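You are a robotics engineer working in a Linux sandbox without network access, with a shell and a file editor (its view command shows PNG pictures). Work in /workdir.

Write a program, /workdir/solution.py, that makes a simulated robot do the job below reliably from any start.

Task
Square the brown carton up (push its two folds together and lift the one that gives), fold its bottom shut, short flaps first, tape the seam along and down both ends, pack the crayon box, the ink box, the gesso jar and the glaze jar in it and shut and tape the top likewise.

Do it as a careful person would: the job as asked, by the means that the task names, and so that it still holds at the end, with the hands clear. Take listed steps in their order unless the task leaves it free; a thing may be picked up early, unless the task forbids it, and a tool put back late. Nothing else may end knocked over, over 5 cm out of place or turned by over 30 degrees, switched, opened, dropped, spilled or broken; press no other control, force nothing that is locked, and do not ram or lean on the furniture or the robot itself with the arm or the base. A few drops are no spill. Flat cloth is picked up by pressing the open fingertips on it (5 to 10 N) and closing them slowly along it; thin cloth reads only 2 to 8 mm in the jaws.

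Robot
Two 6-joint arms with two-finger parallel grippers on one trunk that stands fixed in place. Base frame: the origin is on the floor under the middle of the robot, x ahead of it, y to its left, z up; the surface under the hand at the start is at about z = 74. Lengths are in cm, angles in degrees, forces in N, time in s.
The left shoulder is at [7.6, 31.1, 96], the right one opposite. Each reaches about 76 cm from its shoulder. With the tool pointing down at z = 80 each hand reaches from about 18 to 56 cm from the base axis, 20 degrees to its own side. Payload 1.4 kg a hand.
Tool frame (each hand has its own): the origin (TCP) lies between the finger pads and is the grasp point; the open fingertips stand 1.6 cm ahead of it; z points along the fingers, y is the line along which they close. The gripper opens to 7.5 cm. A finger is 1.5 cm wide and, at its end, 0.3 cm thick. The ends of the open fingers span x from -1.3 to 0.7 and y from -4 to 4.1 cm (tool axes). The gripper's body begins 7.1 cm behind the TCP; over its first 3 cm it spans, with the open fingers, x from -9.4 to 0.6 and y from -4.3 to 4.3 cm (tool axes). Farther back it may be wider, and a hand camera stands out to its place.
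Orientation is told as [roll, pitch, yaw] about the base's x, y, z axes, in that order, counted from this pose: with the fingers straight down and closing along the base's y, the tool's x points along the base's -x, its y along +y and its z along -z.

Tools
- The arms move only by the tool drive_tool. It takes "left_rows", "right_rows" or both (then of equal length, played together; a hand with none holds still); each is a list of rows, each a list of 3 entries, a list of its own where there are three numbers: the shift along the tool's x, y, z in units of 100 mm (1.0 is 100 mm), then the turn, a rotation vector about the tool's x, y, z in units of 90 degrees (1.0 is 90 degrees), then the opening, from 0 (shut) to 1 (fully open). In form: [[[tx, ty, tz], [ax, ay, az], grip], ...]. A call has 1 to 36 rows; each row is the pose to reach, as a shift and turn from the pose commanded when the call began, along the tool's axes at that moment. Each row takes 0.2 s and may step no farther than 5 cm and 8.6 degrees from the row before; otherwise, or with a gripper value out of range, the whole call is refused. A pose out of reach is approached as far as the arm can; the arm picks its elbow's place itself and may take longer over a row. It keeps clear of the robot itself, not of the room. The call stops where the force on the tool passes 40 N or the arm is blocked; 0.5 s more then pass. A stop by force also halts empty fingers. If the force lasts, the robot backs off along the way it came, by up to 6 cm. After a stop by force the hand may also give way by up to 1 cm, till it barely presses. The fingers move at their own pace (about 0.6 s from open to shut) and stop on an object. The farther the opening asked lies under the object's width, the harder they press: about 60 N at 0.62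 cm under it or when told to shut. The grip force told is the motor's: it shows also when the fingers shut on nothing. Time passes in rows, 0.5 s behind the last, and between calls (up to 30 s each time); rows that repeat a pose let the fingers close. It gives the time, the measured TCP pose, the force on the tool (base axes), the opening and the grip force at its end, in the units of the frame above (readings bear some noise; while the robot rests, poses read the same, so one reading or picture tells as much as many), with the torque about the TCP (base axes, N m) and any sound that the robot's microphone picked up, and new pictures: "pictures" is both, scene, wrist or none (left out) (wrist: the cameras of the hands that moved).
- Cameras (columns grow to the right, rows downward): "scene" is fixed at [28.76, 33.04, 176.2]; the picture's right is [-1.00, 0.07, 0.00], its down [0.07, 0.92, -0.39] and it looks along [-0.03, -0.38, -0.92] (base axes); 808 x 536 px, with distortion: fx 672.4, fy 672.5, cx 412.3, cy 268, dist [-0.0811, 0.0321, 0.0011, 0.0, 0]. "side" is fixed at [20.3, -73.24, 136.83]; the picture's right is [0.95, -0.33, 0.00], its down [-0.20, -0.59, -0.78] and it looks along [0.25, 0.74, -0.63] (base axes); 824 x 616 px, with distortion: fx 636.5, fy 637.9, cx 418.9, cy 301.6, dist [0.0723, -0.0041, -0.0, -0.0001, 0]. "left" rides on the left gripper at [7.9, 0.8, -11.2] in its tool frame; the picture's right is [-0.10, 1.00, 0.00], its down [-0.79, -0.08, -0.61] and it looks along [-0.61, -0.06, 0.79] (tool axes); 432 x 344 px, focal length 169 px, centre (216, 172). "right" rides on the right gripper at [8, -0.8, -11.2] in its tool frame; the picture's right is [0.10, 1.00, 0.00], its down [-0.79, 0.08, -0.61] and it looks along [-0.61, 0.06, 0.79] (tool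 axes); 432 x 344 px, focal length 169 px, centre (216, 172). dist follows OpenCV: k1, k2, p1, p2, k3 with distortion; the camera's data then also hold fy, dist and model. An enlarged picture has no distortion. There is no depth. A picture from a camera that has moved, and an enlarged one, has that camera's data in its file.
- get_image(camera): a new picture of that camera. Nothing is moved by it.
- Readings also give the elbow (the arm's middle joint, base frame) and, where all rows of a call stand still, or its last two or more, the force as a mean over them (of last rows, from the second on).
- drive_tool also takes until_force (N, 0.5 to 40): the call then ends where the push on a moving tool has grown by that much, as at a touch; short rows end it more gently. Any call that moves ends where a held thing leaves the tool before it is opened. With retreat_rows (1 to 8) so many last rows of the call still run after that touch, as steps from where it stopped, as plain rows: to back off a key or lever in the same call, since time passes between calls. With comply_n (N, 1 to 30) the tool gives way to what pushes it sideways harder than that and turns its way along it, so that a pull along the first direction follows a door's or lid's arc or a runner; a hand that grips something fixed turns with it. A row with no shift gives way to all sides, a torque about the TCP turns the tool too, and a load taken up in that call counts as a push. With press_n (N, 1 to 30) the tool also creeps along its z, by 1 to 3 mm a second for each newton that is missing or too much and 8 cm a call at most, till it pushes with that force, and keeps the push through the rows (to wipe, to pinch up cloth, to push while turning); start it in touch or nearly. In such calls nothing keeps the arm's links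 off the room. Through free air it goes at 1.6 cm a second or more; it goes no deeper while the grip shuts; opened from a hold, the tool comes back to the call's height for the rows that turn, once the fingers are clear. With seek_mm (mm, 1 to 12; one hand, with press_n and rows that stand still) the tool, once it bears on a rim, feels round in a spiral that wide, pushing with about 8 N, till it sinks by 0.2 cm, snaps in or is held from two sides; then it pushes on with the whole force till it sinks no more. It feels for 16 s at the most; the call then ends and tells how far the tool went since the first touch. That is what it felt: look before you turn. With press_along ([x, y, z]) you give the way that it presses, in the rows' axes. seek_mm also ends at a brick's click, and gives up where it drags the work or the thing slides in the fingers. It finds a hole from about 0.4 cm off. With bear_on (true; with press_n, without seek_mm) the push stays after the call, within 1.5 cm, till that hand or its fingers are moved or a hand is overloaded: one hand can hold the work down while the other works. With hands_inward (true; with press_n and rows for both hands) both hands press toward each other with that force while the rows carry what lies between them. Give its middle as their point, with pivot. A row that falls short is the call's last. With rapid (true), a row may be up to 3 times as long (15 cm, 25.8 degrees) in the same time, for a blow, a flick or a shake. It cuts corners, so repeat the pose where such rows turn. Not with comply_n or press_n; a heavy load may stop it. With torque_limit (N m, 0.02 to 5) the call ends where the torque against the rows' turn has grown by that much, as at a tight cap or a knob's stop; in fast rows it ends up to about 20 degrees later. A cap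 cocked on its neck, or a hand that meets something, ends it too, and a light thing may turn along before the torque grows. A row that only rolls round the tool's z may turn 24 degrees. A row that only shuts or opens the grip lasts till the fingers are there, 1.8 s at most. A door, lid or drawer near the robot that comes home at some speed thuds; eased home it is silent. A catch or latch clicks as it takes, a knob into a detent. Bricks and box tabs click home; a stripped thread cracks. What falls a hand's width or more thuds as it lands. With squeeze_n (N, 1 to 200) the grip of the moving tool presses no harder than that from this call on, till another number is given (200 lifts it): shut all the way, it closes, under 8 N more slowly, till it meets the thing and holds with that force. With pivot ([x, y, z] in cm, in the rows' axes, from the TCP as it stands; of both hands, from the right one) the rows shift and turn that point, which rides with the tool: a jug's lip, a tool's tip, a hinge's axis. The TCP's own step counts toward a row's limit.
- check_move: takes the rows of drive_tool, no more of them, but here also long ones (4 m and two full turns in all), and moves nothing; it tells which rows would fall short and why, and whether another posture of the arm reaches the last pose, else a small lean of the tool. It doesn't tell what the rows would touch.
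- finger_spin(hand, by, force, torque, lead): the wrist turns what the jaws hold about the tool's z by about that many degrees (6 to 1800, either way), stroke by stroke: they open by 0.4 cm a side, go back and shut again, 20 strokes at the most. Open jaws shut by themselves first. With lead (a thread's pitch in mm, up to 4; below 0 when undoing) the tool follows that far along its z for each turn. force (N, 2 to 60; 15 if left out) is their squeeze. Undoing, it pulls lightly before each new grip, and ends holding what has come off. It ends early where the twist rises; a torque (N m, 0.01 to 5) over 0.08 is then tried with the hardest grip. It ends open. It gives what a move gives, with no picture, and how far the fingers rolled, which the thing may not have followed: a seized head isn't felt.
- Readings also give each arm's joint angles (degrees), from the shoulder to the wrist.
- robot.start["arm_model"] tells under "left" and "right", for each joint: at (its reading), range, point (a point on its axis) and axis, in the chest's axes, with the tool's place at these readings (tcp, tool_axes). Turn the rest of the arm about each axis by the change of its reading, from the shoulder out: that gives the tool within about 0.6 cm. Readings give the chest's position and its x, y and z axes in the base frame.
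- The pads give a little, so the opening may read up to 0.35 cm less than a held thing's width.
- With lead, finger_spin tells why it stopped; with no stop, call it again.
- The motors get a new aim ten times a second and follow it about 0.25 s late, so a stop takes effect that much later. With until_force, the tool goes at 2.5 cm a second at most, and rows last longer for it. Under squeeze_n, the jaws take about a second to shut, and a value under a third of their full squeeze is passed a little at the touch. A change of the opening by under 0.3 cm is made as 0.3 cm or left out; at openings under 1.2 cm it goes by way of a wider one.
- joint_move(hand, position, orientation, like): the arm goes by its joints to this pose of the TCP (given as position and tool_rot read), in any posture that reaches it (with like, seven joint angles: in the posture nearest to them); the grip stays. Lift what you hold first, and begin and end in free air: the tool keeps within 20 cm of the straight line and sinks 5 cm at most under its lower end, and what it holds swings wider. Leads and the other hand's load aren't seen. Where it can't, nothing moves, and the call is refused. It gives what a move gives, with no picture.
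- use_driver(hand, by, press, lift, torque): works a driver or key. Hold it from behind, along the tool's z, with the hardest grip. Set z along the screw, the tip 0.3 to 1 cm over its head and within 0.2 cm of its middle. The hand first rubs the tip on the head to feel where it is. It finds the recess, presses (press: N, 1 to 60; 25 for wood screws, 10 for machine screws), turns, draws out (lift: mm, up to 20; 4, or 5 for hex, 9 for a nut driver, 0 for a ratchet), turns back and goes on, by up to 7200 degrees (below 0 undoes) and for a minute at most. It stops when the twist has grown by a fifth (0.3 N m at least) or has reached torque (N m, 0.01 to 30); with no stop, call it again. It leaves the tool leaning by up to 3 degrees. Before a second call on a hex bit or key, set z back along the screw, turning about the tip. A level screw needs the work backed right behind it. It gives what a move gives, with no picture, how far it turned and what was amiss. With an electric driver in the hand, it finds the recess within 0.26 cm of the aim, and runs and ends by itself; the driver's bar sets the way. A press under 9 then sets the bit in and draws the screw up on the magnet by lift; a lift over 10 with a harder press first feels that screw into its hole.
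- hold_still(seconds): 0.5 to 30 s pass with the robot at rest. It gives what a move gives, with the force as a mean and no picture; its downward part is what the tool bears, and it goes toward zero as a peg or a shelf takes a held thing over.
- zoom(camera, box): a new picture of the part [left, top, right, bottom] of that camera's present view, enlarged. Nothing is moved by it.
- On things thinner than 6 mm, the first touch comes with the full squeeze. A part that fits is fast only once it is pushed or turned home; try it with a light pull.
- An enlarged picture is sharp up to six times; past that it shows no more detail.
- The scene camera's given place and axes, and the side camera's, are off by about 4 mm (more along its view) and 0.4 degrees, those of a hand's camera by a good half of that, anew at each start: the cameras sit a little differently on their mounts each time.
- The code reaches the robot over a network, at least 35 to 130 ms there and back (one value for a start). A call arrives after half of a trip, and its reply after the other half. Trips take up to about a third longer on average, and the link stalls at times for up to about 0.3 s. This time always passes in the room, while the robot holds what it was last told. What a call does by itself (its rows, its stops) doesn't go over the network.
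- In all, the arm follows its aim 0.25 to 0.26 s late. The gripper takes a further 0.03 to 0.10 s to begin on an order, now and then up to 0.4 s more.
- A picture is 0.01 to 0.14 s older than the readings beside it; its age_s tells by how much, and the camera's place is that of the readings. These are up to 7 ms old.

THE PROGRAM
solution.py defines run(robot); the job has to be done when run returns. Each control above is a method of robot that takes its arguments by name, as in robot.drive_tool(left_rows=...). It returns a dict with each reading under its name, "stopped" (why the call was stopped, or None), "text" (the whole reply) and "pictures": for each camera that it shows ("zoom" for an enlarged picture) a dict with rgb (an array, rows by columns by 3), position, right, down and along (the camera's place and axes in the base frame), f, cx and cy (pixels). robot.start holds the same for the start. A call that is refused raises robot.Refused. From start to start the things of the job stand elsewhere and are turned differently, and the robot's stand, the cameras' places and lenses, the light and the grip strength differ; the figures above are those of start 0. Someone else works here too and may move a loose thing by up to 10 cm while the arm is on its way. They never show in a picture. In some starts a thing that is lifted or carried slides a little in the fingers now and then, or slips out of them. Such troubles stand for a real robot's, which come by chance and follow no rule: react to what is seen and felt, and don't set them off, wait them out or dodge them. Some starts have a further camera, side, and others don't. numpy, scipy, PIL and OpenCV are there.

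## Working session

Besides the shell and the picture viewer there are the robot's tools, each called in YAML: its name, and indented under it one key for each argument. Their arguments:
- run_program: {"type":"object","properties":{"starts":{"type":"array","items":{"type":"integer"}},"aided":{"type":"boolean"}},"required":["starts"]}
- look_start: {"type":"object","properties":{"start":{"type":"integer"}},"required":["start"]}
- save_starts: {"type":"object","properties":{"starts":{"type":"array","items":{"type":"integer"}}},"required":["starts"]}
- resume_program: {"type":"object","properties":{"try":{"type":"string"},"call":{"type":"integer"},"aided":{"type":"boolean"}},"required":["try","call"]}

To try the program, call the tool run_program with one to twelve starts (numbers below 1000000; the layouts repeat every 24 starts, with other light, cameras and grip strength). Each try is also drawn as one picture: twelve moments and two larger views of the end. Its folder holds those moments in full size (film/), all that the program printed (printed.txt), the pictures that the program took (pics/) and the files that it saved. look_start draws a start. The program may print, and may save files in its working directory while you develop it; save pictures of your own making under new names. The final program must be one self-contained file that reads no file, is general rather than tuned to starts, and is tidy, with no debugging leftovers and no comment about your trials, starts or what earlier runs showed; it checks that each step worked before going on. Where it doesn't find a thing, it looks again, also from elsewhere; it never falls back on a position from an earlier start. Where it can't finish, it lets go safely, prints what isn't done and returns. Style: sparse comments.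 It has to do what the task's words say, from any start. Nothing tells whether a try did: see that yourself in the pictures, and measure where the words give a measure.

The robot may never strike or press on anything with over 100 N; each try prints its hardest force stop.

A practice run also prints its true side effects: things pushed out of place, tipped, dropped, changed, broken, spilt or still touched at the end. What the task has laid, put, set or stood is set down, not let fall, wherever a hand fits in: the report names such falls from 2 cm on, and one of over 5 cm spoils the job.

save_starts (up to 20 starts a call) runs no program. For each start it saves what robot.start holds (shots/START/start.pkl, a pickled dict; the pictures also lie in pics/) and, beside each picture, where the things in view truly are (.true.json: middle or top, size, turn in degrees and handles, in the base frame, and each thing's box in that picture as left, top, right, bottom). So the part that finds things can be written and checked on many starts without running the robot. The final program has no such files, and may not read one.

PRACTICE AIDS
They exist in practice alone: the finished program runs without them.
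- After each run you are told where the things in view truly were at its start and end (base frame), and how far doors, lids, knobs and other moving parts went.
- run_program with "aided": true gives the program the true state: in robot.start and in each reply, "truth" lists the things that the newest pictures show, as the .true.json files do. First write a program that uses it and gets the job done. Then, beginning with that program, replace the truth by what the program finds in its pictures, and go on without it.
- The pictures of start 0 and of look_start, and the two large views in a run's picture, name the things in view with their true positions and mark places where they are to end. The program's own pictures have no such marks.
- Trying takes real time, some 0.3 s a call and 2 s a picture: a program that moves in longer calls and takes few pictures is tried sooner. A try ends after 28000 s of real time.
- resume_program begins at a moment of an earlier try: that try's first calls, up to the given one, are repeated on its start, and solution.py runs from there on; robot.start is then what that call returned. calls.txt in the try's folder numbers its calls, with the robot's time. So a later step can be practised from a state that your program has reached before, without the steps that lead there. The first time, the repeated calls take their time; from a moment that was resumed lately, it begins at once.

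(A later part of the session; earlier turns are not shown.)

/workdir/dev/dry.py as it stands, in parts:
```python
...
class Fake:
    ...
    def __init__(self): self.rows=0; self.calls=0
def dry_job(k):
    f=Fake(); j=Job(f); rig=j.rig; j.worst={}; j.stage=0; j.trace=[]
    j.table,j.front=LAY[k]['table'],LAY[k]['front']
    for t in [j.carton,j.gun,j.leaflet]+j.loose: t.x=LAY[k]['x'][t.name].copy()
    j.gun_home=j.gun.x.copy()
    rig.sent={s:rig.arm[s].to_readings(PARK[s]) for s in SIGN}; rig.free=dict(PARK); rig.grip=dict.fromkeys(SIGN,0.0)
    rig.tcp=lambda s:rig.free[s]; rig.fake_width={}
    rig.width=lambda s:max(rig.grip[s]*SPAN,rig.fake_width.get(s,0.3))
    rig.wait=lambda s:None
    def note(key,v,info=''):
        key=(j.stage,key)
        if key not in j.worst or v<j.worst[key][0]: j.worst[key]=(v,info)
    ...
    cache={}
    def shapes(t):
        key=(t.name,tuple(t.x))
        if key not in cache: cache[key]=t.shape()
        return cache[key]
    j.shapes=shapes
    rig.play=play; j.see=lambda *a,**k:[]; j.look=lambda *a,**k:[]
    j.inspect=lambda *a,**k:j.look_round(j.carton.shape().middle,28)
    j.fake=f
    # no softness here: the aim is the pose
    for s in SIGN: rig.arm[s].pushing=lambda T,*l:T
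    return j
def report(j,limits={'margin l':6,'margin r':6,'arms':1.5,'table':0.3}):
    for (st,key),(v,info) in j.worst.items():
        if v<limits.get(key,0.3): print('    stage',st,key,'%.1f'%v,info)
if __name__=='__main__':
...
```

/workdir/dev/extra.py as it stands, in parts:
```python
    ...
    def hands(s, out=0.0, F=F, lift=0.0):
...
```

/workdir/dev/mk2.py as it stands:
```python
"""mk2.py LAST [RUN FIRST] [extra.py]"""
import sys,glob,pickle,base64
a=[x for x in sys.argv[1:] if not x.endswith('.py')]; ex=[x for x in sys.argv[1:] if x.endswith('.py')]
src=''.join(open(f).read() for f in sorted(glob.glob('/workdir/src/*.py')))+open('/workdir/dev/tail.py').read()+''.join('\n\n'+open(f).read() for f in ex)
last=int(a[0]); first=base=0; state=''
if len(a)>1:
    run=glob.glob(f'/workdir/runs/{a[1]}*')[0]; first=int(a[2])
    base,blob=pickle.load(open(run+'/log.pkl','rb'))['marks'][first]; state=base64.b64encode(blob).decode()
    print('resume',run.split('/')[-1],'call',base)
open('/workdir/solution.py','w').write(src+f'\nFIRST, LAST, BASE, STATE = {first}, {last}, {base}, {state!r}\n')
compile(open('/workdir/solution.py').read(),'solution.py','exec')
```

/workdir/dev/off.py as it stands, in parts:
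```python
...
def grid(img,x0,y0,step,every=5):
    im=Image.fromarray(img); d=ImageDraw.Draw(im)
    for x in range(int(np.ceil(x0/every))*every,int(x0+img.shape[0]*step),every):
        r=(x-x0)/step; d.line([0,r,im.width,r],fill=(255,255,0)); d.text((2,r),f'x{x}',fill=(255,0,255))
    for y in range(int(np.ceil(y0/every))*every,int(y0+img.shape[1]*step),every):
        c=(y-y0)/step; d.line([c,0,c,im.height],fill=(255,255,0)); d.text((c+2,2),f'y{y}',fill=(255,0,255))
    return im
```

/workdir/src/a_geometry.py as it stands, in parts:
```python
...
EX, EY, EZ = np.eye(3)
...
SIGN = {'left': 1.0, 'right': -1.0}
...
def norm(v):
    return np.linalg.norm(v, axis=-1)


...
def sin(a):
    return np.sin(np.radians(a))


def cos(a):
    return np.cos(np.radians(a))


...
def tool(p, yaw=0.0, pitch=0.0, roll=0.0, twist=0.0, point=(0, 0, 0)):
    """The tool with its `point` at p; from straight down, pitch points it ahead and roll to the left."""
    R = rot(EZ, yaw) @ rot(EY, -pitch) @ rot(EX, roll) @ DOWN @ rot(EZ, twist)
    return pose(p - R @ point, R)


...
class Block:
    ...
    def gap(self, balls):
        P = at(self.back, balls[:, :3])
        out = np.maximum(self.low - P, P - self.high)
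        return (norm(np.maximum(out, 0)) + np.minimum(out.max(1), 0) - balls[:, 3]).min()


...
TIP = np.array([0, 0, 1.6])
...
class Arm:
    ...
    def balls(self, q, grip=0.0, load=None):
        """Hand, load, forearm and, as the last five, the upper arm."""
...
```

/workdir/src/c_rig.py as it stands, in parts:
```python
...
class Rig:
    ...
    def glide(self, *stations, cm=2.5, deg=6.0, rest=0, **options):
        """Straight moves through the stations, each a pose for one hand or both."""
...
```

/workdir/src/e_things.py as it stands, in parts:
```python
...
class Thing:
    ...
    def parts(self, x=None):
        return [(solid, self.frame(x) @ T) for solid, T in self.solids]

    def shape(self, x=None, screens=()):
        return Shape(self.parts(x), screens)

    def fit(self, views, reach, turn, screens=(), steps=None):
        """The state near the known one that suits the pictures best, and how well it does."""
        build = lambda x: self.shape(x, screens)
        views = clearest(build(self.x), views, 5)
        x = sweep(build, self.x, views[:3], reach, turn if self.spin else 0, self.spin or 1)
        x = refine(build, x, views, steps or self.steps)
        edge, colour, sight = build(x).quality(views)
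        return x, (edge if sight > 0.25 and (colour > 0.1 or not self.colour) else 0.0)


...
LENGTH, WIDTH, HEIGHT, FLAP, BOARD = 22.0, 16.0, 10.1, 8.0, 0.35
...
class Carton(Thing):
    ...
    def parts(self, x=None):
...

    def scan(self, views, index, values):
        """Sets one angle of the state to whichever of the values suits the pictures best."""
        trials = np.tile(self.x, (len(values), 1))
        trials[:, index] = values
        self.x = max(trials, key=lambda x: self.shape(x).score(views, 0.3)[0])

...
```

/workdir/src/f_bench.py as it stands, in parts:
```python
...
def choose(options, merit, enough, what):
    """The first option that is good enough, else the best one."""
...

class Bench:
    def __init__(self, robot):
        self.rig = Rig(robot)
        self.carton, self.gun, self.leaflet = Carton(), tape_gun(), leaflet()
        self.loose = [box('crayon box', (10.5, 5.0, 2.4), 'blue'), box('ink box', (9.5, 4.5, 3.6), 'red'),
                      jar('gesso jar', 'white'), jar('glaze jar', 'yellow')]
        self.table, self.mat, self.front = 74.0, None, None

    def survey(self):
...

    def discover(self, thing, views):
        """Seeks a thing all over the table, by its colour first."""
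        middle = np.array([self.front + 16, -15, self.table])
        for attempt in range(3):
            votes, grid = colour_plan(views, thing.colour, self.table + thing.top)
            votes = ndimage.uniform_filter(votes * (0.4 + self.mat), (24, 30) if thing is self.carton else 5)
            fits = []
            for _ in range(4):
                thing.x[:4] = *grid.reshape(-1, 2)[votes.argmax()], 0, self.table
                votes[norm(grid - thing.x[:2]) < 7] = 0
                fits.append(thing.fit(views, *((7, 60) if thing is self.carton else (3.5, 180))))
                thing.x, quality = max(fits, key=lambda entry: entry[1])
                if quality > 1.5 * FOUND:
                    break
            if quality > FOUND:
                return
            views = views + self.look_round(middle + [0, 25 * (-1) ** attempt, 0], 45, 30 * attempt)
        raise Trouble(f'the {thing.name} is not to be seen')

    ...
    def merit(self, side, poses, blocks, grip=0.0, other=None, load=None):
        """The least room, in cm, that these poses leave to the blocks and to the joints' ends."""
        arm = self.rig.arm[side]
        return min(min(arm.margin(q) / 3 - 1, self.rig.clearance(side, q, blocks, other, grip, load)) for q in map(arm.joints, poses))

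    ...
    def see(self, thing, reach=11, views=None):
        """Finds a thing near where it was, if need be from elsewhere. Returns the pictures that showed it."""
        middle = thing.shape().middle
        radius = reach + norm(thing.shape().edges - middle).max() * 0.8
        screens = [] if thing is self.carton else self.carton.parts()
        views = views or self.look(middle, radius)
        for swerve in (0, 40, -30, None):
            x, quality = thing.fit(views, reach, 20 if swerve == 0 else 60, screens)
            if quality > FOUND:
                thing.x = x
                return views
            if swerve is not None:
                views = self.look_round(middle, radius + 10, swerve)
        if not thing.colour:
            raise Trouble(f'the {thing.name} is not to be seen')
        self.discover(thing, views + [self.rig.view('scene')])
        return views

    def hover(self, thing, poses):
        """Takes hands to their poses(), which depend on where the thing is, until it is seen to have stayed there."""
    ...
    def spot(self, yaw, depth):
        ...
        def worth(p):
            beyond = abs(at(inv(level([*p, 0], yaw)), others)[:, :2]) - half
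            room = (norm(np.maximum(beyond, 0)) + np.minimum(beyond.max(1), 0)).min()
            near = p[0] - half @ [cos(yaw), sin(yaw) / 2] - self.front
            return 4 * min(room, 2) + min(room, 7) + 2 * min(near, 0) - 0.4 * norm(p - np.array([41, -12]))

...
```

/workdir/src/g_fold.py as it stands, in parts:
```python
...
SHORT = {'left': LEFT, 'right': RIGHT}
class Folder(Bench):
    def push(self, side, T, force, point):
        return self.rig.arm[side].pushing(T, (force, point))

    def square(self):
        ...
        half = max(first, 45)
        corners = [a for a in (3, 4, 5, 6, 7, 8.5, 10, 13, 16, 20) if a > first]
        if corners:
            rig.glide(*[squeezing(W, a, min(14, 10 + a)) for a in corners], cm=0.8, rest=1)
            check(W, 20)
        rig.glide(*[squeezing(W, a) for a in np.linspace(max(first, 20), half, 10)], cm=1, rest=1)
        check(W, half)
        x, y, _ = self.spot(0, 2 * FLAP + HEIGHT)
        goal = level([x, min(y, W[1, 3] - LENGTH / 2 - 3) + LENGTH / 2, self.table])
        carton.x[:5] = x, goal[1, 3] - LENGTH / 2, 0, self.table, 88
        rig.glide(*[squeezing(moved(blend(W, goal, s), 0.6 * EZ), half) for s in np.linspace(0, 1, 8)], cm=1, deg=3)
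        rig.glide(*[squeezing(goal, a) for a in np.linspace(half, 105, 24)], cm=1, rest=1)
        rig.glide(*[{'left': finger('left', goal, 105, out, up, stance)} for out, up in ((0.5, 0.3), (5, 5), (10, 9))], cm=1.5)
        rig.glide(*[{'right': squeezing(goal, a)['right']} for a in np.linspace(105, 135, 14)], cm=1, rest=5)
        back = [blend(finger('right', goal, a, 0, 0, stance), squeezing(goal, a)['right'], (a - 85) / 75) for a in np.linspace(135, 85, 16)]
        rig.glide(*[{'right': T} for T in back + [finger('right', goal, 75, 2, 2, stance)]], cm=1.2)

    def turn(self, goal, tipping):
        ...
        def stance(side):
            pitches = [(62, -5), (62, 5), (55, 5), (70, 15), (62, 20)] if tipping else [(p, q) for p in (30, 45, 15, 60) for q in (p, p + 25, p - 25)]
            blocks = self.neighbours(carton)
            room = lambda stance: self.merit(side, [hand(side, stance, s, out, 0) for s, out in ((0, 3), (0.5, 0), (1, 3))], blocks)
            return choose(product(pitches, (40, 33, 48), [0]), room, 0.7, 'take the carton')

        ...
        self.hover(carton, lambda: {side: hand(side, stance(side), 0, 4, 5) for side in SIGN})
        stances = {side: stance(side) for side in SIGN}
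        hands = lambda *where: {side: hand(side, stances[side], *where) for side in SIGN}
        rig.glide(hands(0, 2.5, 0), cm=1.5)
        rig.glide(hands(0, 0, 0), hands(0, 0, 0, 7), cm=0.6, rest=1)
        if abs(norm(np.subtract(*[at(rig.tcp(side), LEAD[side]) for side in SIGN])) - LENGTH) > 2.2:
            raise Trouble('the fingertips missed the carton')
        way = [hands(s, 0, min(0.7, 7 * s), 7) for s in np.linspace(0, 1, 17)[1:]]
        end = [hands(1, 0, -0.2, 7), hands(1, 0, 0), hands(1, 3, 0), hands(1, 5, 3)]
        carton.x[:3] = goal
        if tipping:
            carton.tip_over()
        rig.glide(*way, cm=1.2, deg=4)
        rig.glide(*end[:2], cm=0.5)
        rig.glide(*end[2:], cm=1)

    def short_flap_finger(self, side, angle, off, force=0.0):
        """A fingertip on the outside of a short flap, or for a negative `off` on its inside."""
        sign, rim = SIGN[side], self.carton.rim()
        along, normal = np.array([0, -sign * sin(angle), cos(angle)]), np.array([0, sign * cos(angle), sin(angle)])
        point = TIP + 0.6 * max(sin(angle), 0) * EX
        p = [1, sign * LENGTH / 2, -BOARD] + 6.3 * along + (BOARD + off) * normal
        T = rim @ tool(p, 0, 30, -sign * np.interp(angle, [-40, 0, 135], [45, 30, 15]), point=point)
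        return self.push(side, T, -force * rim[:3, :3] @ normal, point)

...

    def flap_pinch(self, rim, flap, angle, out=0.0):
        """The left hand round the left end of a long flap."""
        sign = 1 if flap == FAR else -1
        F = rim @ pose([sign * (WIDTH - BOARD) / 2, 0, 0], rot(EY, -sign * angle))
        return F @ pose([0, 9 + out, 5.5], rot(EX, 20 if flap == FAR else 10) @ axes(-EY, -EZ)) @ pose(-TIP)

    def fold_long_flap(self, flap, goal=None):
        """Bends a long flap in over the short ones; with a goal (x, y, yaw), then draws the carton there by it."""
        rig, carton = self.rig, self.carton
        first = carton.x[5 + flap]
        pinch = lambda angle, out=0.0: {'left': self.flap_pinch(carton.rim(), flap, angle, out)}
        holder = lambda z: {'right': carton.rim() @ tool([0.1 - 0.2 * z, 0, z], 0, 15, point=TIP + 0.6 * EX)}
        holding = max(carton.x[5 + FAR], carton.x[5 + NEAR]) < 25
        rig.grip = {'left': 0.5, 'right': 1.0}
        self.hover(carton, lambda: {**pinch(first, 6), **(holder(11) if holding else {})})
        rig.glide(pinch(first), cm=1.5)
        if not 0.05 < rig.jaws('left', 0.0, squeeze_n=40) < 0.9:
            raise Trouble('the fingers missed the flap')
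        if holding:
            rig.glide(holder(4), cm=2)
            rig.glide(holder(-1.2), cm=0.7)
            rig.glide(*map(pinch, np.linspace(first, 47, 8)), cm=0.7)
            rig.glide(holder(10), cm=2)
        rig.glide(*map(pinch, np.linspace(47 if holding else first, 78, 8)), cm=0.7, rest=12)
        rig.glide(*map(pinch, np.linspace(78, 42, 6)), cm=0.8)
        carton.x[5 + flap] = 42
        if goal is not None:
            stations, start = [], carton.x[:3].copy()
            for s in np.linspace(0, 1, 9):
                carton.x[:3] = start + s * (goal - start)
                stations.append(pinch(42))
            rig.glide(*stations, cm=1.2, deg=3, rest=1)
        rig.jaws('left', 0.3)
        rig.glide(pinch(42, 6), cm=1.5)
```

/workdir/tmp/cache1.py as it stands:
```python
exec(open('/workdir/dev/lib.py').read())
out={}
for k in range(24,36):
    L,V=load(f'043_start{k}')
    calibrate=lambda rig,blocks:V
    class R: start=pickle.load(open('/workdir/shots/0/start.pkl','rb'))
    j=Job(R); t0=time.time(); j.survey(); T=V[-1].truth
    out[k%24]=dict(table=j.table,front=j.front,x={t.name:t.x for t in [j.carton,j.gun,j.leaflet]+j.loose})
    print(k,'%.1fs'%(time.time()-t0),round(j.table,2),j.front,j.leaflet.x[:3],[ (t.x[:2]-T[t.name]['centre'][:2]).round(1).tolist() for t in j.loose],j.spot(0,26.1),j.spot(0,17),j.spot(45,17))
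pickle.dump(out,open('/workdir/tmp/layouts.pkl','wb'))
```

```bash
cd /workdir; python3 - <<'E'
s=open('/workdir/src/e_things.py').read()
s=s.replace("return x, (edge if sight > 0.25 and (colour > 0.1 or not self.colour) else 0.0)","return x, edge * (sight > 0.25) + 0.25 * min(colour, 0)")
open('/workdir/src/e_things.py','w').write(s)
s=open('/workdir/src/f_bench.py').read()
s=s.replace('''            votes = ndimage.uniform_filter(votes * (0.4 + self.mat), (24, 30) if thing is self.carton else 5)
''','''            for other in self.others(thing):
                votes[(norm(grid[:, :, None] - other.shape().faces[::2, :2]) < 2).any(2)] = 0
            votes = ndimage.uniform_filter(votes * (0.4 + self.mat), (24, 30) if thing is self.carton else 5)
''')
s=s.replace("fits.append(thing.fit(views, *((7, 60) if thing is self.carton else (3.5, 180))))","fits.append(self.fit(thing, views, *((7, 60) if thing is self.carton else (3.5, 180))))")
s=s.replace('''    def discover(self''','''    def others(self, thing):
        return [other for other in [self.carton, self.gun, *self.loose] if other is not thing and other.x[3]]

    def fit(self, thing, views, reach, turn):
        """Like the thing's own fit, but minding what hides it and where the others are."""
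        x, quality = thing.fit(views, reach, turn, self.carton.parts() if self.carton in self.others(thing) else [])
        return x, quality * all(norm(x[:2] - other.x[:2]) > 3 for other in self.others(thing) if other is not self.carton)

    def discover(self''')
s=s.replace('''        screens = [] if thing is self.carton else self.carton.parts()
''','').replace("x, quality = thing.fit(views, reach, 20 if swerve == 0 else 60, screens)","x, quality = self.fit(thing, views, reach, 20 if swerve == 0 else 60)")
open('/workdir/src/f_bench.py','w').write(s)
E
python3 tmp/cache1.py && python3 dev/dry.py 5
```

```text
24 14.2s 73.85 23.0 [ 53.5  -16.56   0.3 ] [[-1.0, -0.0], [-1.1, -0.1], [-1.0, -0.1], [-1.0, -0.1]] [ 36. -12.   0.] [ 38. -12.   0.] [ 36. -13.  45.]
25 14.5s 73.85 33.0 [ 64.1  -16.46   0.  ] [[-0.4, 0.0], [-0.5, 0.0], [-0.4, 0.1], [-0.4, 0.2]] [ 46. -12.   0.] [ 42. -13.   0.] [ 43. -15.  45.]
26 14.4s 73.65 38.0 [ 68.65 -17.19  -0.45] [[-0.8, -0.1], [-0.9, -0.2], [-0.7, -0.1], [-0.7, -0.1]] [ 51. -12.   0.] [ 47. -14.   0.] [ 48. -16.  45.]
27 13.2s 73.85 33.0 [ 63.75 -11.63  -0.3 ] [[-0.6, 0.0], [-0.6, -0.2], [-0.5, 0.2], [-0.5, 0.1]] [ 46. -12.   0.] [ 42. -12.   0.] [ 43. -12.  45.]
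28 17.3s 73.75 38.0 [ 69.05 -11.84  -0.45] [[-0.3, -0.4], [-0.5, -0.5], [-0.1, -0.2], [-0.2, -0.3]] [ 51. -12.   0.] [ 47. -12.   0.] [ 48. -11.  45.]
29 14.5s 74.05 28.0 [ 58.25 -16.45  -1.5 ] [[-0.6, 0.1], [-0.7, -0.1], [-0.5, 0.0], [-0.6, 0.1]] [ 41. -13.   0.] [ 41. -15.   0.] [ 38. -14.  45.]
30 15.1s 73.95 32.0 [ 63.45 -12.29  -0.3 ] [[-1.1, -0.7], [-1.1, -0.7], [-0.9, -0.6], [-1.0, -0.6]] [ 45. -12.   0.] [ 41. -12.   0.] [ 42. -13.  45.]
31 14.9s 73.95 27.0 [ 58.25 -21.38   0.  ] [[-1.2, 0.2], [-1.3, 0.2], [-1.1, 0.2], [-1.2, 0.3]] [ 40. -15.   0.] [ 41. -17.   0.] [ 37. -19.  45.]
32 14.7s 73.8 38.0 [ 68.95 -26.48   0.  ] [[-0.6, -0.1], [-0.7, -0.1], [-0.5, -0.0], [-0.6, 0.1]] [ 51. -21.   0.] [ 47. -22.   0.] [ 48. -25.  45.]
33 14.2s 73.9 34.0 [ 64.7  -11.23   0.  ] [[0.0, 0.3], [-0.1, 0.3], [0.1, 0.2], [0.0, 0.2]] [ 47. -12.   0.] [ 43. -12.   0.] [ 44. -12.  45.]
34 14.4s 73.8 34.0 [ 64.75 -11.8   -0.15] [[0.4, -0.3], [0.3, -0.4], [0.3, -0.4], [0.4, -0.3]] [ 47. -12.   0.] [ 43. -12.   0.] [ 44. -12.  45.]
35 33.4s 73.5 34.0 [ 64.5  -21.36   0.  ] [[-0.1, 0.1], [-0.1, 0.2], [-0.1, 0.2], [-0.0, 0.2]] [ 47. -15.   0.] [ 43. -17.   0.] [ 44. -17.  45.]
Trying again: a pose is out of reach of the right arm.
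0 calls 57 time 155 cpu 1 [ 36. -13.  45.]
Trying again: a pose is out of reach of the right arm.
1 calls 57 time 153 cpu 1 [ 43. -15.  45.]
    stage 1 cray 0.3 ['square', 'glide']
    stage 2 margin r 3.0 [-6.0, 39.0, 65.0, 85.0, 58.0, -19.0]
    stage 4 margin r 4.5 [27.0, 24.0, 59.0, 83.0, 97.0, 26.0]
Trying again: a pose is out of reach of the right arm.
Trying again: a pose is out of reach of the right arm.
Trying again: a pose is out of reach of the right arm.
Trying again: a pose is out of reach of the right arm.
  TROUBLE 4 it did not work in several tries
2 calls 42 time 118 cpu 1 [ 47. -14.   0.]
    stage 1 gess -0.4 ['square', 'glide']
Trying again: a pose is out of reach of the right arm.
3 calls 57 time 157 cpu 1 [ 43. -12.  45.]
    stage 2 margin r 3.3 [-7.0, 40.0, 67.0, 85.0, 51.0, -22.0]
    stage 4 margin r 3.7 [28.0, 25.0, 57.0, 84.0, 97.0, 27.0]
Trying again: a pose is out of reach of the right arm.
Trying again: a pose is out of reach of the right arm.
Trying again: a pose is out of reach of the right arm.
  TROUBLE 4 it did not work in several tries
4 calls 39 time 115 cpu 1 [ 47. -12.   0.]
    stage 2 margin r 2.0 [-12.0, 47.0, 52.0, 86.0, 50.0, -28.0]
Trying again: a pose is out of reach of the right arm.
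5 calls 57 time 151 cpu 1 [ 38. -14.  45.]
    stage 1 tape -0.1 ['square', 'glide']
    stage 2 margin r 1.8 [-9.0, 37.0, 67.0, 86.0, 58.0, -22.0]
Trying again: a pose is out of reach of the right arm.
6 calls 57 time 154 cpu 1 [ 42. -13.  45.]
    stage 1 gess -0.4 ['square', 'glide']
    stage 2 margin r 4.6 [-8.0, 37.0, 71.0, 83.0, 51.0, -22.0]
    stage 4 margin r 4.5 [29.0, 23.0, 60.0, 84.0, 97.0, 28.0]
7 calls 54 time 148 cpu 1 [ 37. -19.  45.]
    stage 1 gess -0.6 ['square', 'glide']
    stage 2 margin r 2.0 [-21.0, 36.0, 70.0, 86.0, 51.0, -39.0]
Trying again: a pose is out of reach of the left arm.
Trying again: a pose is out of reach of the left arm.
Trying again: a pose is out of reach of the left arm.
Trying again: a pose is out of reach of the left arm.
  TROUBLE 3 it did not work in several tries
8 calls 37 time 99 cpu 1 [ 47. -22.   0.]
    stage 1 cray 0.2 ['square', 'glide']
    stage 1 gess -0.4 ['square', 'glide']
Trying again: a pose is out of reach of the right arm.
9 calls 57 time 155 cpu 1 [ 44. -12.  45.]
    stage 2 margin r 2.3 [-5.0, 41.0, 61.0, 86.0, 58.0, -17.0]
    stage 4 margin r 2.3 [27.0, 28.0, 53.0, 86.0, 97.0, 26.0]
Trying again: a pose is out of reach of the right arm.
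10 calls 57 time 157 cpu 1 [ 44. -12.  45.]
    stage 1 tape -0.2 ['square', 'glide']
    stage 2 margin r 2.5 [-5.0, 41.0, 61.0, 85.0, 58.0, -17.0]
    stage 4 margin r 2.6 [27.0, 28.0, 53.0, 85.0, 97.0, 26.0]
11 calls 54 time 149 cpu 1 [ 44. -17.  45.]
    stage 1 gess -0.4 ['square', 'glide']
    stage 2 margin r 0.5 [-20.0, 41.0, 63.0, 88.0, 51.0, -37.0]
```

```bash
cd /workdir; python3 - <<'E'
s=open('/workdir/src/e_things.py').read()
s=s.replace('''    def scan(self''','''    def bent(self, flaps, angle):
        """Its shape with some upper flaps at another angle."""
        x = self.x.copy()
        x[[5 + flap for flap in flaps]] = angle
        return self.shape(x)

    def scan(self''')
open('/workdir/src/e_things.py','w').write(s)

s=open('/workdir/src/f_bench.py').read()
s=s.replace("near = p[0] - half @ [cos(yaw), sin(yaw) / 2] - self.front","near = p[0] - 9.5 - self.front")
s=s.replace("min(room, 7)","0.6 * min(room, 4.5)")
s=s.replace('''class Bench:''','''class Touched:
    """A shape that the fingertips may touch, and the rest of the arm not."""

    def __init__(self, shape):
        self.gap = lambda balls: shape.gap(balls[balls[:, 3] > 1.05])


class Bench:''')
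open('/workdir/src/f_bench.py','w').write(s)

s=open('/workdir/src/g_fold.py').read()
s=s.replace("W[1, 3] - LENGTH / 2 - 3)","W[1, 3] - LENGTH / 2 - 5)")
s=s.replace("for s, out in ((0, 3), (0.5, 0), (1, 3))], blocks)","for s, out in ((0, 3), (0.5, 0), (1, 0), (1, 3))], blocks)")
s=s.replace("hands(1, 3, 0), hands(1, 5, 3)]","hands(1, 3, 0)]")
a=s.index("    def short_flap_finger"); b=s.index("    def flap_pinch")
s=s[:a]+'''    def short_flap_finger(self, side, stance, angle, off, force=0.0):
        """A fingertip on the outside of a short flap."""
        sign, rim = SIGN[side], self.carton.rim()
        pitch, lean, across = stance
        along, normal = np.array([0, -sign * sin(angle), cos(angle)]), np.array([0, sign * cos(angle), sin(angle)])
        point = TIP + 0.6 * max(sin(angle), 0) * EX
        p = [across, sign * LENGTH / 2, -BOARD] + 6.3 * along + (BOARD + off) * normal
        T = rim @ tool(p, 0, pitch, -sign * (lean + np.interp(angle, [-40, 0, 120], [30, 15, 0])), point=point)
        return self.push(side, T, -force * rim[:3, :3] @ normal, point)

    def fold_short_flaps(self):
        rig, carton = self.rig, self.carton
        first = min(carton.x[5 + flap] for flap in SHORT.values())
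        first = first if first > -25 else first - 35

        def stance(side):
            shapes = {a: [Touched(carton.bent(SHORT.values(), a))] for a in (0, 45, 90, 122)}
            room = lambda stance: min(self.merit(side, [self.short_flap_finger(side, stance, a, 0)], shapes[a]) for a in shapes)
            return choose(product((30, 22, 38, 46), (17, 25, 33), (1, 2.5, -0.5)), room, 0.4, 'fold the short flaps')

        rig.grip = dict.fromkeys(SIGN, 0.0)
        self.hover(carton, lambda: {side: self.short_flap_finger(side, stance(side), first, 4) for side in SIGN})
        stances = {side: stance(side) for side in SIGN}
        fingers = lambda *where: {side: self.short_flap_finger(side, stances[side], *where) for side in SIGN}
        rig.glide(*[fingers(a, 0, np.clip(0.04 * (a - first), 0, 3)) for a in np.arange(122, first, -8)[::-1]], cm=1.2, rest=8)
        rig.glide(*[fingers(a, 0) for a in (110, 90, 70, 50)], fingers(35, 0), cm=1.5)
        carton.x[[5 + flap for flap in SHORT.values()]] = 70

'''+s[b:]
s=s.replace('''        holder = lambda z: {'right': carton.rim() @ tool([0.1 - 0.2 * z, 0, z], 0, 15, point=TIP + 0.6 * EX)}
''','''        holder = lambda back: {'right': carton.rim() @ tool([2.3, 0, -1.2], 0, 28, point=TIP + [0.6, 0, back])}
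''')
s=s.replace("holder(11) if","holder(11.5) if").replace("rig.glide(holder(4), cm=2)","rig.glide(holder(6), cm=2)").replace("rig.glide(holder(-1.2), cm=0.7)","rig.glide(holder(0), cm=0.7)").replace("rig.glide(holder(10), cm=2)","rig.glide(holder(13), cm=2)")
open('/workdir/src/g_fold.py','w').write(s)
s=open('/workdir/dev/dry.py').read()
s=s.replace("    j.fake=f\n","""    j.fake=f
    def choose2(options,merit,enough,what):
        o=choose0(options,merit,enough,what)
        if what!='look': note(what,merit(o),np.round(np.hstack(o),1).tolist() if not isinstance(o,np.ndarray) or o.ndim==1 else '')
        return o
    globals()['choose']=choose2
""").replace("def dry_job","choose0=choose\ndef dry_job")
open('/workdir/dev/dry.py','w').write(s)
E
python3 dev/dry.py 5
```

```text
0 calls 54 time 155 cpu 2 [ 36. -13.  45.]
    stage 2 margin r 3.1 [-24.0, 3.0, 172.0, -40.0, 31.0, -34.0]
1 calls 54 time 150 cpu 1 [ 43. -12.  45.]
    stage 1 cray 0.3 ['square', 'glide']
2 calls 54 time 148 cpu 1 [ 48. -14.  45.]
    stage 2 margin l 5.8 [22.0, 63.0, 30.0, 74.0, 52.0, 16.0]
3 calls 54 time 152 cpu 1 [ 43. -12.  45.]
4 calls 54 time 149 cpu 1 [ 48. -12.  45.]
    stage 2 margin l 5.3 [22.0, 63.0, 29.0, 74.0, 52.0, 16.0]
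5 calls 54 time 153 cpu 1 [ 40. -12.  45.]
    stage 1 tape -0.1 ['square', 'glide']
6 calls 54 time 151 cpu 1 [ 42. -12.  45.]
    stage 1 gess -0.4 ['square', 'glide']
7 calls 54 time 151 cpu 1 [ 40. -15.  45.]
    stage 1 gess -0.4 ['square', 'glide']
8 calls 54 time 149 cpu 1 [ 48. -22.  45.]
    stage 1 cray 0.2 ['square', 'glide']
    stage 1 gess -0.4 ['square', 'glide']
9 calls 54 time 152 cpu 1 [ 44. -12.  45.]
    stage 1 gess -0.4 ['square', 'glide']
10 calls 54 time 152 cpu 1 [ 44. -12.  45.]
    stage 1 tape -0.2 ['square', 'glide']
11 calls 54 time 147 cpu 1 [ 44. -15.  45.]
    stage 1 gess -0.4 ['square', 'glide']
```

```bash
cd /workdir; python3 dev/mk2.py 5
```

```text
(no output)
```

run_program:
  starts: [48,56,42]
  aided: true

```text
start 48: the program ran to its end; ended at 238 s after 112 calls; force stops 1, the hardest at 41 N; side effects: none; picture: runs/044_start48/film.png
truly, at the start (base frame, cm): brown carton middle [36.8, -9.0, 74.2], turned -101.0 degrees; crayon box middle [38.8, 13.0, 75.2], turned -56.0 degrees; brown carton inside top [32.4, -8.1, 82.3], turned -101.0 degrees; ink box middle [49.2, 12.9, 75.8], turned -81.0 degrees; gesso jar middle [27.9, 9.6, 76.0], turned -103.0 degrees; glaze jar middle [28.5, 17.4, 76.0], turned -85.0 degrees; brown carton left bottom flap middle [28.7, -4.4, 74.8], turned to 0.0 degrees (shut 90.0, open 0.0); brown carton left wall middle [37.3, -6.0, 74.8], turned to 2.0 degrees (shut 90.0, open 0.0); brown carton front bottom flap middle [27.8, -7.3, 74.2], turned to 0.0 degrees (shut 90.0, open 0.0); brown carton left top flap middle [45.9, -7.6, 74.8], turned to 0.0 degrees (shut 90.0, open 0.0); brown carton back bottom flap middle [24.9, -23.0, 75.1], turned to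 0.0 degrees (shut 90.0, open 0.0); brown carton back wall middle [33.8, -24.7, 75.1], turned to 178.0 degrees (shut 90.0, open 0.0); brown carton front top flap middle [45.8, -10.7, 74.2], turned to 0.0 degrees (shut 90.0, open 0.0); brown carton right bottom flap middle [24.7, -26.0, 74.5], turned to -0.0 degrees (shut 90.0, open 0.0); brown carton right wall middle [33.3, -27.7, 74.5], turned to 2.0 degrees (shut 90.0, open 0.0); brown carton back top flap middle [42.8, -26.4, 75.1], turned to 0.0 degrees (shut 90.0, open 0.0)
truly, at the end (base frame, cm): brown carton middle [37.7, -17.5, 74.2], turned -93.0 degrees; crayon box middle [38.8, 13.0, 75.2], turned -56.0 degrees; brown carton inside top [33.2, -17.3, 82.3], turned -93.0 degrees; ink box middle [49.2, 12.9, 75.8], turned -81.0 degrees; gesso jar middle [27.9, 9.6, 76.0], turned -103.0 degrees; glaze jar middle [28.5, 17.4, 76.0], turned -85.0 degrees; brown carton back bottom flap middle [28.5, -19.3, 90.4], turned to 0.1 degrees (shut 90.0, open 0.0); brown carton right bottom flap middle [28.4, -29.3, 82.3], turned to 0.3 degrees (shut 90.0, open 0.0); brown carton left bottom flap middle [29.4, -7.0, 82.3], turned to -0.6 degrees (shut 90.0, open 0.0); brown carton left wall middle [38.2, -7.4, 82.3], turned to 82.0 degrees (shut 90.0, open 0.0); brown carton back wall middle [37.6, -19.7, 90.4], turned to 98.0 degrees (shut 90.0, open 0.0); brown carton right wall middle [37.1, -29.8, 82.3], turned to 82.0 degrees (shut 90.0, open 0.0); brown carton left top flap middle [46.9, -7.9, 82.3], turned to -0.1 degrees (shut 90.0, open 0.0); brown carton back top flap middle [46.7, -20.1, 90.5], turned to -1.0 degrees (shut 90.0, open 0.0); brown carton right top flap middle [45.8, -30.1, 82.3], turned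 to 0.8 degrees (shut 90.0, open 0.0); brown carton front bottom flap middle [28.6, -17.1, 74.2], turned to 0.9 degrees (shut 90.0, open 0.0)
truly, parts that move: brown carton left bottom flap turns from 90 (shut) to 0 (open) degrees: 0 at the start, -0.7 to 0 on the way, -0.6 at the end; brown carton left wall turns from 90 (shut) to 0 (open) degrees: 2 at the start, 2 to 135 on the way, 82 at the end; brown carton front bottom flap turns from 90 (shut) to 0 (open) degrees: 0 at the start, 0 to 1 on the way, 0.9 at the end; brown carton left top flap turns from 90 (shut) to 0 (open) degrees: 0 at the start, -0.1 to 0 on the way, -0.1 at the end; brown carton back bottom flap turns from 90 (shut) to 0 (open) degrees: 0 at the start, 0 to 0.1 on the way, 0.1 at the end; brown carton back wall turns from 90 (shut) to 0 (open) degrees: 178 at the start, 45 to 178 on the way, 98 at the end; brown carton front top flap turns from 90 (shut) to 0 (open) degrees: 0 at the start, 0 to 0.2 on the way, 0.2 at the end; brown carton right bottom flap turns from 90 (shut) to 0 (open) degrees: -0 at the start, -0 to 0.3 on the way, 0.3 at the end
FAILED 1 Trouble('it did not work in several tries')

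start 56: the program ran to its end; ended at 204 s after 96 calls; force stops 1, the hardest at 40 N; side effects: none; picture: runs/044_start56/film.png
truly, at the start (base frame, cm): brown carton middle [54.0, -18.5, 74.2], turned -90.0 degrees; crayon box middle [53.5, 2.5, 75.2], turned -87.0 degrees; brown carton inside top [49.5, -18.5, 82.3], turned -90.0 degrees; ink box middle [65.6, 0.9, 75.8], turned -54.0 degrees; gesso jar middle [45.6, -1.1, 76.0], turned -52.0 degrees; glaze jar middle [45.2, 9.5, 76.0], turned -74.0 degrees; brown carton front bottom flap middle [44.9, -18.5, 74.2], turned to 0.0 degrees (shut 90.0, open 0.0); brown carton back bottom flap middle [44.9, -34.5, 75.1], turned to 0.0 degrees (shut 90.0, open 0.0); brown carton left bottom flap middle [45.3, -15.5, 74.8], turned to 0.0 degrees (shut 90.0, open 0.0); brown carton left wall middle [54.0, -15.5, 74.8], turned to 2.0 degrees (shut 90.0, open 0.0); brown carton back wall middle [54.0, -34.5, 75.1], turned to 178.0 degrees (shut 90.0, open 0.0); brown carton left top flap middle [62.7, -15.5, 74.8], turned to 0.0 degrees (shut 90.0, open 0.0); brown carton front top flap middle [63.1, -18.5, 74.2], turned to 0.0 degrees (shut 90.0, open 0.0); brown carton back top flap middle [63.1, -34.5, 75.1], turned to 0.0 degrees (shut 90.0, open 0.0)
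truly, at the end (base frame, cm): brown carton middle [50.1, -20.7, 74.2], turned -81.0 degrees; crayon box middle [53.5, 2.5, 75.2], turned -87.0 degrees; brown carton inside top [45.7, -21.3, 82.3], turned -81.0 degrees; ink box middle [65.6, 0.9, 75.8], turned -54.0 degrees; gesso jar middle [45.5, -1.3, 76.0], turned -52.0 degrees; glaze jar middle [45.2, 9.5, 76.0], turned -74.0 degrees; brown carton back bottom flap middle [43.1, -35.9, 82.2], turned to -0.0 degrees (shut 90.0, open 0.0); brown carton left bottom flap middle [40.8, -17.9, 78.4], turned to -0.0 degrees (shut 90.0, open 0.0); brown carton left wall middle [49.5, -16.6, 78.4], turned to 28.5 degrees (shut 90.0, open 0.0); brown carton right bottom flap middle [44.1, -39.9, 78.0], turned to -0.0 degrees (shut 90.0, open 0.0); brown carton left top flap middle [58.1, -15.3, 78.4], turned to -0.0 degrees (shut 90.0, open 0.0); brown carton front bottom flap middle [41.1, -22.0, 74.3], turned to 1.1 degrees (shut 90.0, open 0.0); brown carton back wall middle [52.2, -34.6, 82.2], turned to 151.5 degrees (shut 90.0, open 0.0); brown carton front top flap middle [59.1, -19.3, 74.2], turned to 0.4 degrees (shut 90.0, open 0.0); brown carton back top flap middle [61.2, -33.2, 82.2], turned to -0.0 degrees (shut 90.0, open 0.0); red tape gun middle [56.3, -56.0, 76.9], turned 0.0 degrees
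truly, parts that move: brown carton front bottom flap turns from 90 (shut) to 0 (open) degrees: 0 at the start, 0 to 1.1 on the way, 1.1 at the end; brown carton back bottom flap turns from 90 (shut) to 0 (open) degrees: 0 at the start, 0 to 0 on the way, -0 at the end; brown carton left bottom flap turns from 90 (shut) to 0 (open) degrees: 0 at the start, 0 to 0 on the way, -0 at the end; brown carton left wall turns from 90 (shut) to 0 (open) degrees: 2 at the start, 2 to 76.5 on the way, 28.5 at the end; brown carton back wall turns from 90 (shut) to 0 (open) degrees: 178 at the start, 103.5 to 178 on the way, 151.5 at the end; brown carton left top flap turns from 90 (shut) to 0 (open) degrees: 0 at the start, 0 to 0 on the way, -0 at the end; brown carton front top flap turns from 90 (shut) to 0 (open) degrees: 0 at the start, 0 to 0.4 on the way, 0.4 at the end; brown carton back top flap turns from 90 (shut) to 0 (open) degrees: 0 at the start, 0 to 0 on the way, -0 at the end
FAILED 1 Trouble('it did not work in several tries')

start 42: the program ran to its end; ended at 249 s after 109 calls; force stops 0; side effects: none; picture: runs/044_start42/film.png
truly, at the start (base frame, cm): brown carton middle [47.2, -5.3, 74.2], turned -73.0 degrees; crayon box middle [53.0, 20.5, 75.2], turned -89.0 degrees; brown carton inside top [43.0, -6.5, 82.3], turned -73.0 degrees; ink box middle [63.2, 19.9, 75.8], turned 157.0 degrees; gesso jar middle [42.5, 12.3, 76.0], turned 138.0 degrees; glaze jar middle [43.8, 21.7, 76.0], turned 167.0 degrees; brown carton left bottom flap middle [38.0, -4.9, 74.8], turned to 0.0 degrees (shut 90.0, open 0.0); brown carton front bottom flap middle [38.5, -7.9, 74.2], turned to 0.0 degrees (shut 90.0, open 0.0); brown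 carton back bottom flap middle [43.1, -23.2, 75.1], turned to 0.0 degrees (shut 90.0, open 0.0); brown carton left wall middle [46.4, -2.4, 74.8], turned to 2.0 degrees (shut 90.0, open 0.0); brown carton back wall middle [51.8, -20.6, 75.1], turned to 178.0 degrees (shut 90.0, open 0.0); brown carton left top flap middle [54.7, 0.1, 74.8], turned to 0.0 degrees (shut 90.0, open 0.0); brown carton front top flap middle [56.0, -2.6, 74.2], turned to 0.0 degrees (shut 90.0, open 0.0); brown carton back top flap middle [60.6, -17.9, 75.1], turned to 0.0 degrees (shut 90.0, open 0.0); brown carton right top flap middle [61.1, -20.9, 74.5], turned to -0.0 degrees (shut 90.0, open 0.0); red tape gun middle [55.2, -42.5, 76.9], turned -2.0 degrees
truly, at the end (base frame, cm): brown carton middle [48.5, -13.0, 74.2], turned -91.0 degrees; crayon box middle [53.0, 20.5, 75.2], turned -89.0 degrees; brown carton inside top [44.0, -12.9, 82.3], turned -91.0 degrees; ink box middle [63.2, 19.9, 75.8], turned 157.0 degrees; gesso jar middle [42.5, 12.3, 76.0], turned 138.0 degrees; glaze jar middle [43.8, 21.7, 76.0], turned 167.0 degrees; brown carton right bottom flap middle [39.6, -25.2, 82.2], turned to 0.0 degrees (shut 90.0, open 0.0); brown carton back bottom flap middle [39.3, -15.2, 90.4], turned to 0.0 degrees (shut 90.0, open 0.0); brown carton left bottom flap middle [39.8, -2.9, 82.3], turned to 0.3 degrees (shut 90.0, open 0.0); brown carton left wall middle [48.6, -3.0, 82.3], turned to 81.4 degrees (shut 90.0, open 0.0); brown carton back wall middle [48.4, -15.3, 90.4], turned to 98.6 degrees (shut 90.0, open 0.0); brown carton left top flap middle [57.3, -3.1, 82.3], turned to 0.0 degrees (shut 90.0, open 0.0); brown carton front bottom flap middle [39.3, -12.8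, 74.2], turned to 0.1 degrees (shut 90.0, open 0.0); brown carton right top flap middle [57.1, -25.4, 82.2], turned to -0.0 degrees (shut 90.0, open 0.0); brown carton back top flap middle [57.6, -15.4, 90.4], turned to 0.0 degrees (shut 90.0, open 0.0); brown carton front top flap middle [57.6, -13.1, 74.2], turned to 0.4 degrees (shut 90.0, open 0.0)
truly, parts that move: brown carton left bottom flap turns from 90 (shut) to 0 (open) degrees: 0 at the start, 0 to 0.4 on the way, 0.3 at the end; brown carton front bottom flap turns from 90 (shut) to 0 (open) degrees: 0 at the start, 0 to 0.1 on the way, 0.1 at the end; brown carton back bottom flap turns from 90 (shut) to 0 (open) degrees: 0 at the start, 0 to 0 on the way, 0 at the end; brown carton left wall turns from 90 (shut) to 0 (open) degrees: 2 at the start, 2 to 135 on the way, 81.4 at the end; brown carton back wall turns from 90 (shut) to 0 (open) degrees: 178 at the start, 45 to 178 on the way, 98.6 at the end; brown carton left top flap turns from 90 (shut) to 0 (open) degrees: 0 at the start, 0 to 0 on the way, 0 at the end; brown carton front top flap turns from 90 (shut) to 0 (open) degrees: 0 at the start, 0 to 0.4 on the way, 0.4 at the end; brown carton back top flap turns from 90 (shut) to 0 (open) degrees: 0 at the start, 0 to 0 on the way, 0 at the end
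FAILED 1 Trouble('it did not work in several tries')
```

```bash
cd /workdir; for s in 48 56 42; do echo "--- $s"; grep -v '^ \|^$' runs/044_start$s/notes.txt | cut -c1-230 | head -24; done
```

```text
--- 48
#0 t0 == 0 find the things
#50 t78 table 73.90 front 23.00 leaflet [ 53.35 -16.29   0.    73.9 ] ('cart', [34.1, -16.6, -10.6]) ('tape', [49.8, -45.8, -4.2]) ('cray', [37.7, 13.2, 123.5]) ('ink ', [48.0, 13.1, -81.0]) ('gess', [26.8, 9.8, 0.0]) ('glaz', [27
#50 t78 == 1 square the carton up
#55 t103   see carton [ 34.1  -16.6  -10.65  73.9    1.2    0.     0.     0.     0.  ] q 0.59 3 true [ 35.3  -16.85  74.65] axis [-0.98  0.18  0.  ] age 0 corner 2.00 yaw -101.00 tilt 0 {}
#63 t130 STOP stopped in row 23 (left hand): the force on the tool passed its limit at 41 N (the readings are from after the stop); the commanded pose is 
#63 t130 PRINT Trying again: a move was cut short: stopped in row 23 (left hand): the force on the tool passed its limit at 41 N (the readings are from after the stop); the commanded pose is now the measured one.
#72 t140   poor fit carton [ 37.75 -14.54   4.95  73.9   84.4    0.     0.     0.     0.  ] 0.14
#72 t140   see carton [ 38.6  -21.44   4.95  73.9    2.4    0.     0.     0.     0.  ] q 0.67 3 true [ 39.95 -21.65  74.65] axis [-1.   -0.09  0.  ] age 0 corner 2.00 yaw -85.00 tilt 0 {}
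#77 t153   see carton [ 38.75 -21.44   4.95  73.9    1.6    0.     0.     0.     0.  ] q 0.60 3 true [ 39.95 -21.65  74.65] axis [-1.   -0.09  0.  ] age 0 corner 2.00 yaw -85.00 tilt 0 {}
#93 t200   see carton [ 36.75 -18.21  -1.5   73.9   82.     0.     0.     0.     0.  ] q 0.55 3 true [ 37.9  -18.45  82.3 ] axis [-1.    0.02  0.  ] age 0 corner 82.00 yaw -91.00 tilt 0 {}
#98 t212   see carton [ 36.75 -18.01  -1.65  73.9   80.     0.     0.     0.     0.  ] q 0.50 3 true [ 37.9  -18.45  82.3 ] axis [-1.    0.02  0.  ] age 0 corner 82.00 yaw -91.00 tilt 0 {}
#103 t227 PRINT Trying again: a fingertip slipped off its fold.
#112 t237   see carton [ 36.45 -18.41  -2.7   73.9   82.     0.     0.     0.     0.  ] q 0.55 3 true [ 37.65 -18.6   82.3 ] axis [-1.    0.05  0.  ] age 0 corner 82.00 yaw -93.00 tilt 0 {}
#112 t237 Traceback (most recent call last):
<run_path>.Trouble: it did not work in several tries
--- 56
#0 t0 == 0 find the things
#50 t76 table 73.65 front 38.00 leaflet [ 68.85 -26.76   0.    73.65] ('cart', [53.2, -26.7, -0.6]) ('tape', [59.3, -55.0, 0.0]) ('cray', [52.9, 2.2, -87.0]) ('ink ', [64.8, 0.6, -54.0]) ('gess', [45.0, -1.4, 0.0]) ('glaz', [44.6,
#50 t76 == 1 square the carton up
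#55 t105   see carton [ 53.6  -26.75   0.3   73.65   1.4    0.     0.     0.     0.  ] q 0.56 3 true [ 54.   -26.5   74.65] axis [-1.  0.  0.] age 0 corner 2.00 yaw -90.00 tilt 0 {}
#63 t135 STOP stopped in row 25 (left hand): the force on the tool passed its limit at 40 N (the readings are from after the stop); the commanded pose is 
#63 t135 PRINT Trying again: a move was cut short: stopped in row 25 (left hand): the force on the tool passed its limit at 40 N (the readings are from after the stop); the commanded pose is now the measured one.
#72 t145   poor fit carton [ 51.5  -31.68  11.1   73.65  87.4    0.     0.     0.     0.  ] 0.20
#72 t145   see carton [ 50.2  -25.68   8.4   73.65  51.6    0.     0.     0.     0.  ] q 0.34 3 true [ 51.15 -27.6   78.2 ] axis [-0.99 -0.15  0.  ] age 3 corner 28.50 yaw -81.00 tilt 0 {}
#77 t160   poor fit carton [ 51.   -28.23  10.2   73.65  53.2    0.     0.     0.     0.  ] 0.24
#82 t170   see carton [ 50.45 -27.33   8.25  73.65  35.6    0.     0.     0.     0.  ] q 0.46 3 true [ 51.15 -27.6   78.2 ] axis [-0.99 -0.15  0.  ] age 3 corner 28.50 yaw -81.00 tilt 0 {}
#83 t183 PRINT Trying again: a pose is out of reach of the right arm.
#90 t189   see carton [ 50.4  -27.78   8.4   73.65  28.8    0.     0.     0.     0.  ] q 0.58 3 true [ 51.15 -27.6   78.2 ] axis [-0.99 -0.15  0.  ] age 11 corner 28.50 yaw -81.00 tilt 0 {}
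#91 t200 PRINT Trying again: a pose is out of reach of the right arm.
#96 t204   see carton [ 50.5  -27.78   8.4   73.65  28.8    0.     0.     0.     0.  ] q 0.58 3 true [ 51.15 -27.6   78.2 ] axis [-0.99 -0.15  0.  ] age 17 corner 28.50 yaw -81.00 tilt 0 {}
#96 t204 Traceback (most recent call last):
<run_path>.Trouble: it did not work in several tries
--- 42
#0 t0 == 0 find the things
#50 t77 table 73.70 front 38.00 leaflet [ 69.1  -11.39  -0.15  73.7 ] ('cart', [48.8, -12.7, 16.2]) ('tape', [58.2, -41.3, -2.0]) ('cray', [52.3, 20.8, 91.0]) ('ink ', [62.4, 20.2, 157.0]) ('gess', [41.9, 12.6, 0.0]) ('glaz', [43.
#50 t77 == 1 square the carton up
#55 t104   see carton [ 49.35 -12.55  16.95  73.7   -1.2    0.     0.     0.     0.  ] q 0.37 3 true [ 49.55 -12.95  74.65] axis [-0.96 -0.29  0.  ] age 0 corner 2.00 yaw -73.00 tilt 0 {}
#62 t142 PRINT Trying again: a fingertip slipped off its fold.
#69 t150   see carton [ 49.   -13.05  16.65  73.7    3.     0.     0.     0.     0.  ] q 0.59 3 true [ 49.7  -13.35  74.65] axis [-0.96 -0.29  0.  ] age 3 corner 2.00 yaw -73.00 tilt 0 {}
#74 t163   see carton [ 49.   -13.2   16.65  73.7    1.6    0.     0.     0.     0.  ] q 0.61 3 true [ 49.7  -13.35  74.65] axis [-0.96 -0.29  0.  ] age 0 corner 2.00 yaw -73.00 tilt 0 {}
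#90 t211   see carton [ 48.1  -12.55   0.3   73.7   81.8    0.     0.     0.     0.  ] q 0.61 3 true [ 48.75 -12.75  82.3 ] axis [-1.   -0.01  0.  ] age 0 corner 81.40 yaw -90.00 tilt 0 {}
#95 t223   see carton [ 48.1  -12.55   0.45  73.7   81.8    0.     0.     0.     0.  ] q 0.56 3 true [ 48.75 -12.75  82.3 ] axis [-1.   -0.01  0.  ] age 0 corner 81.40 yaw -90.00 tilt 0 {}
#100 t238 PRINT Trying again: a fingertip slipped off its fold.
#109 t248   see carton [ 47.8  -13.95  -0.75  73.7   81.8    0.     0.     0.     0.  ] q 0.61 3 true [ 48.45 -14.15  82.3 ] axis [-1.    0.01  0.  ] age 2 corner 81.40 yaw -91.00 tilt 0 {}
#109 t248 Traceback (most recent call last):
<run_path>.Trouble: it did not work in several tries
```

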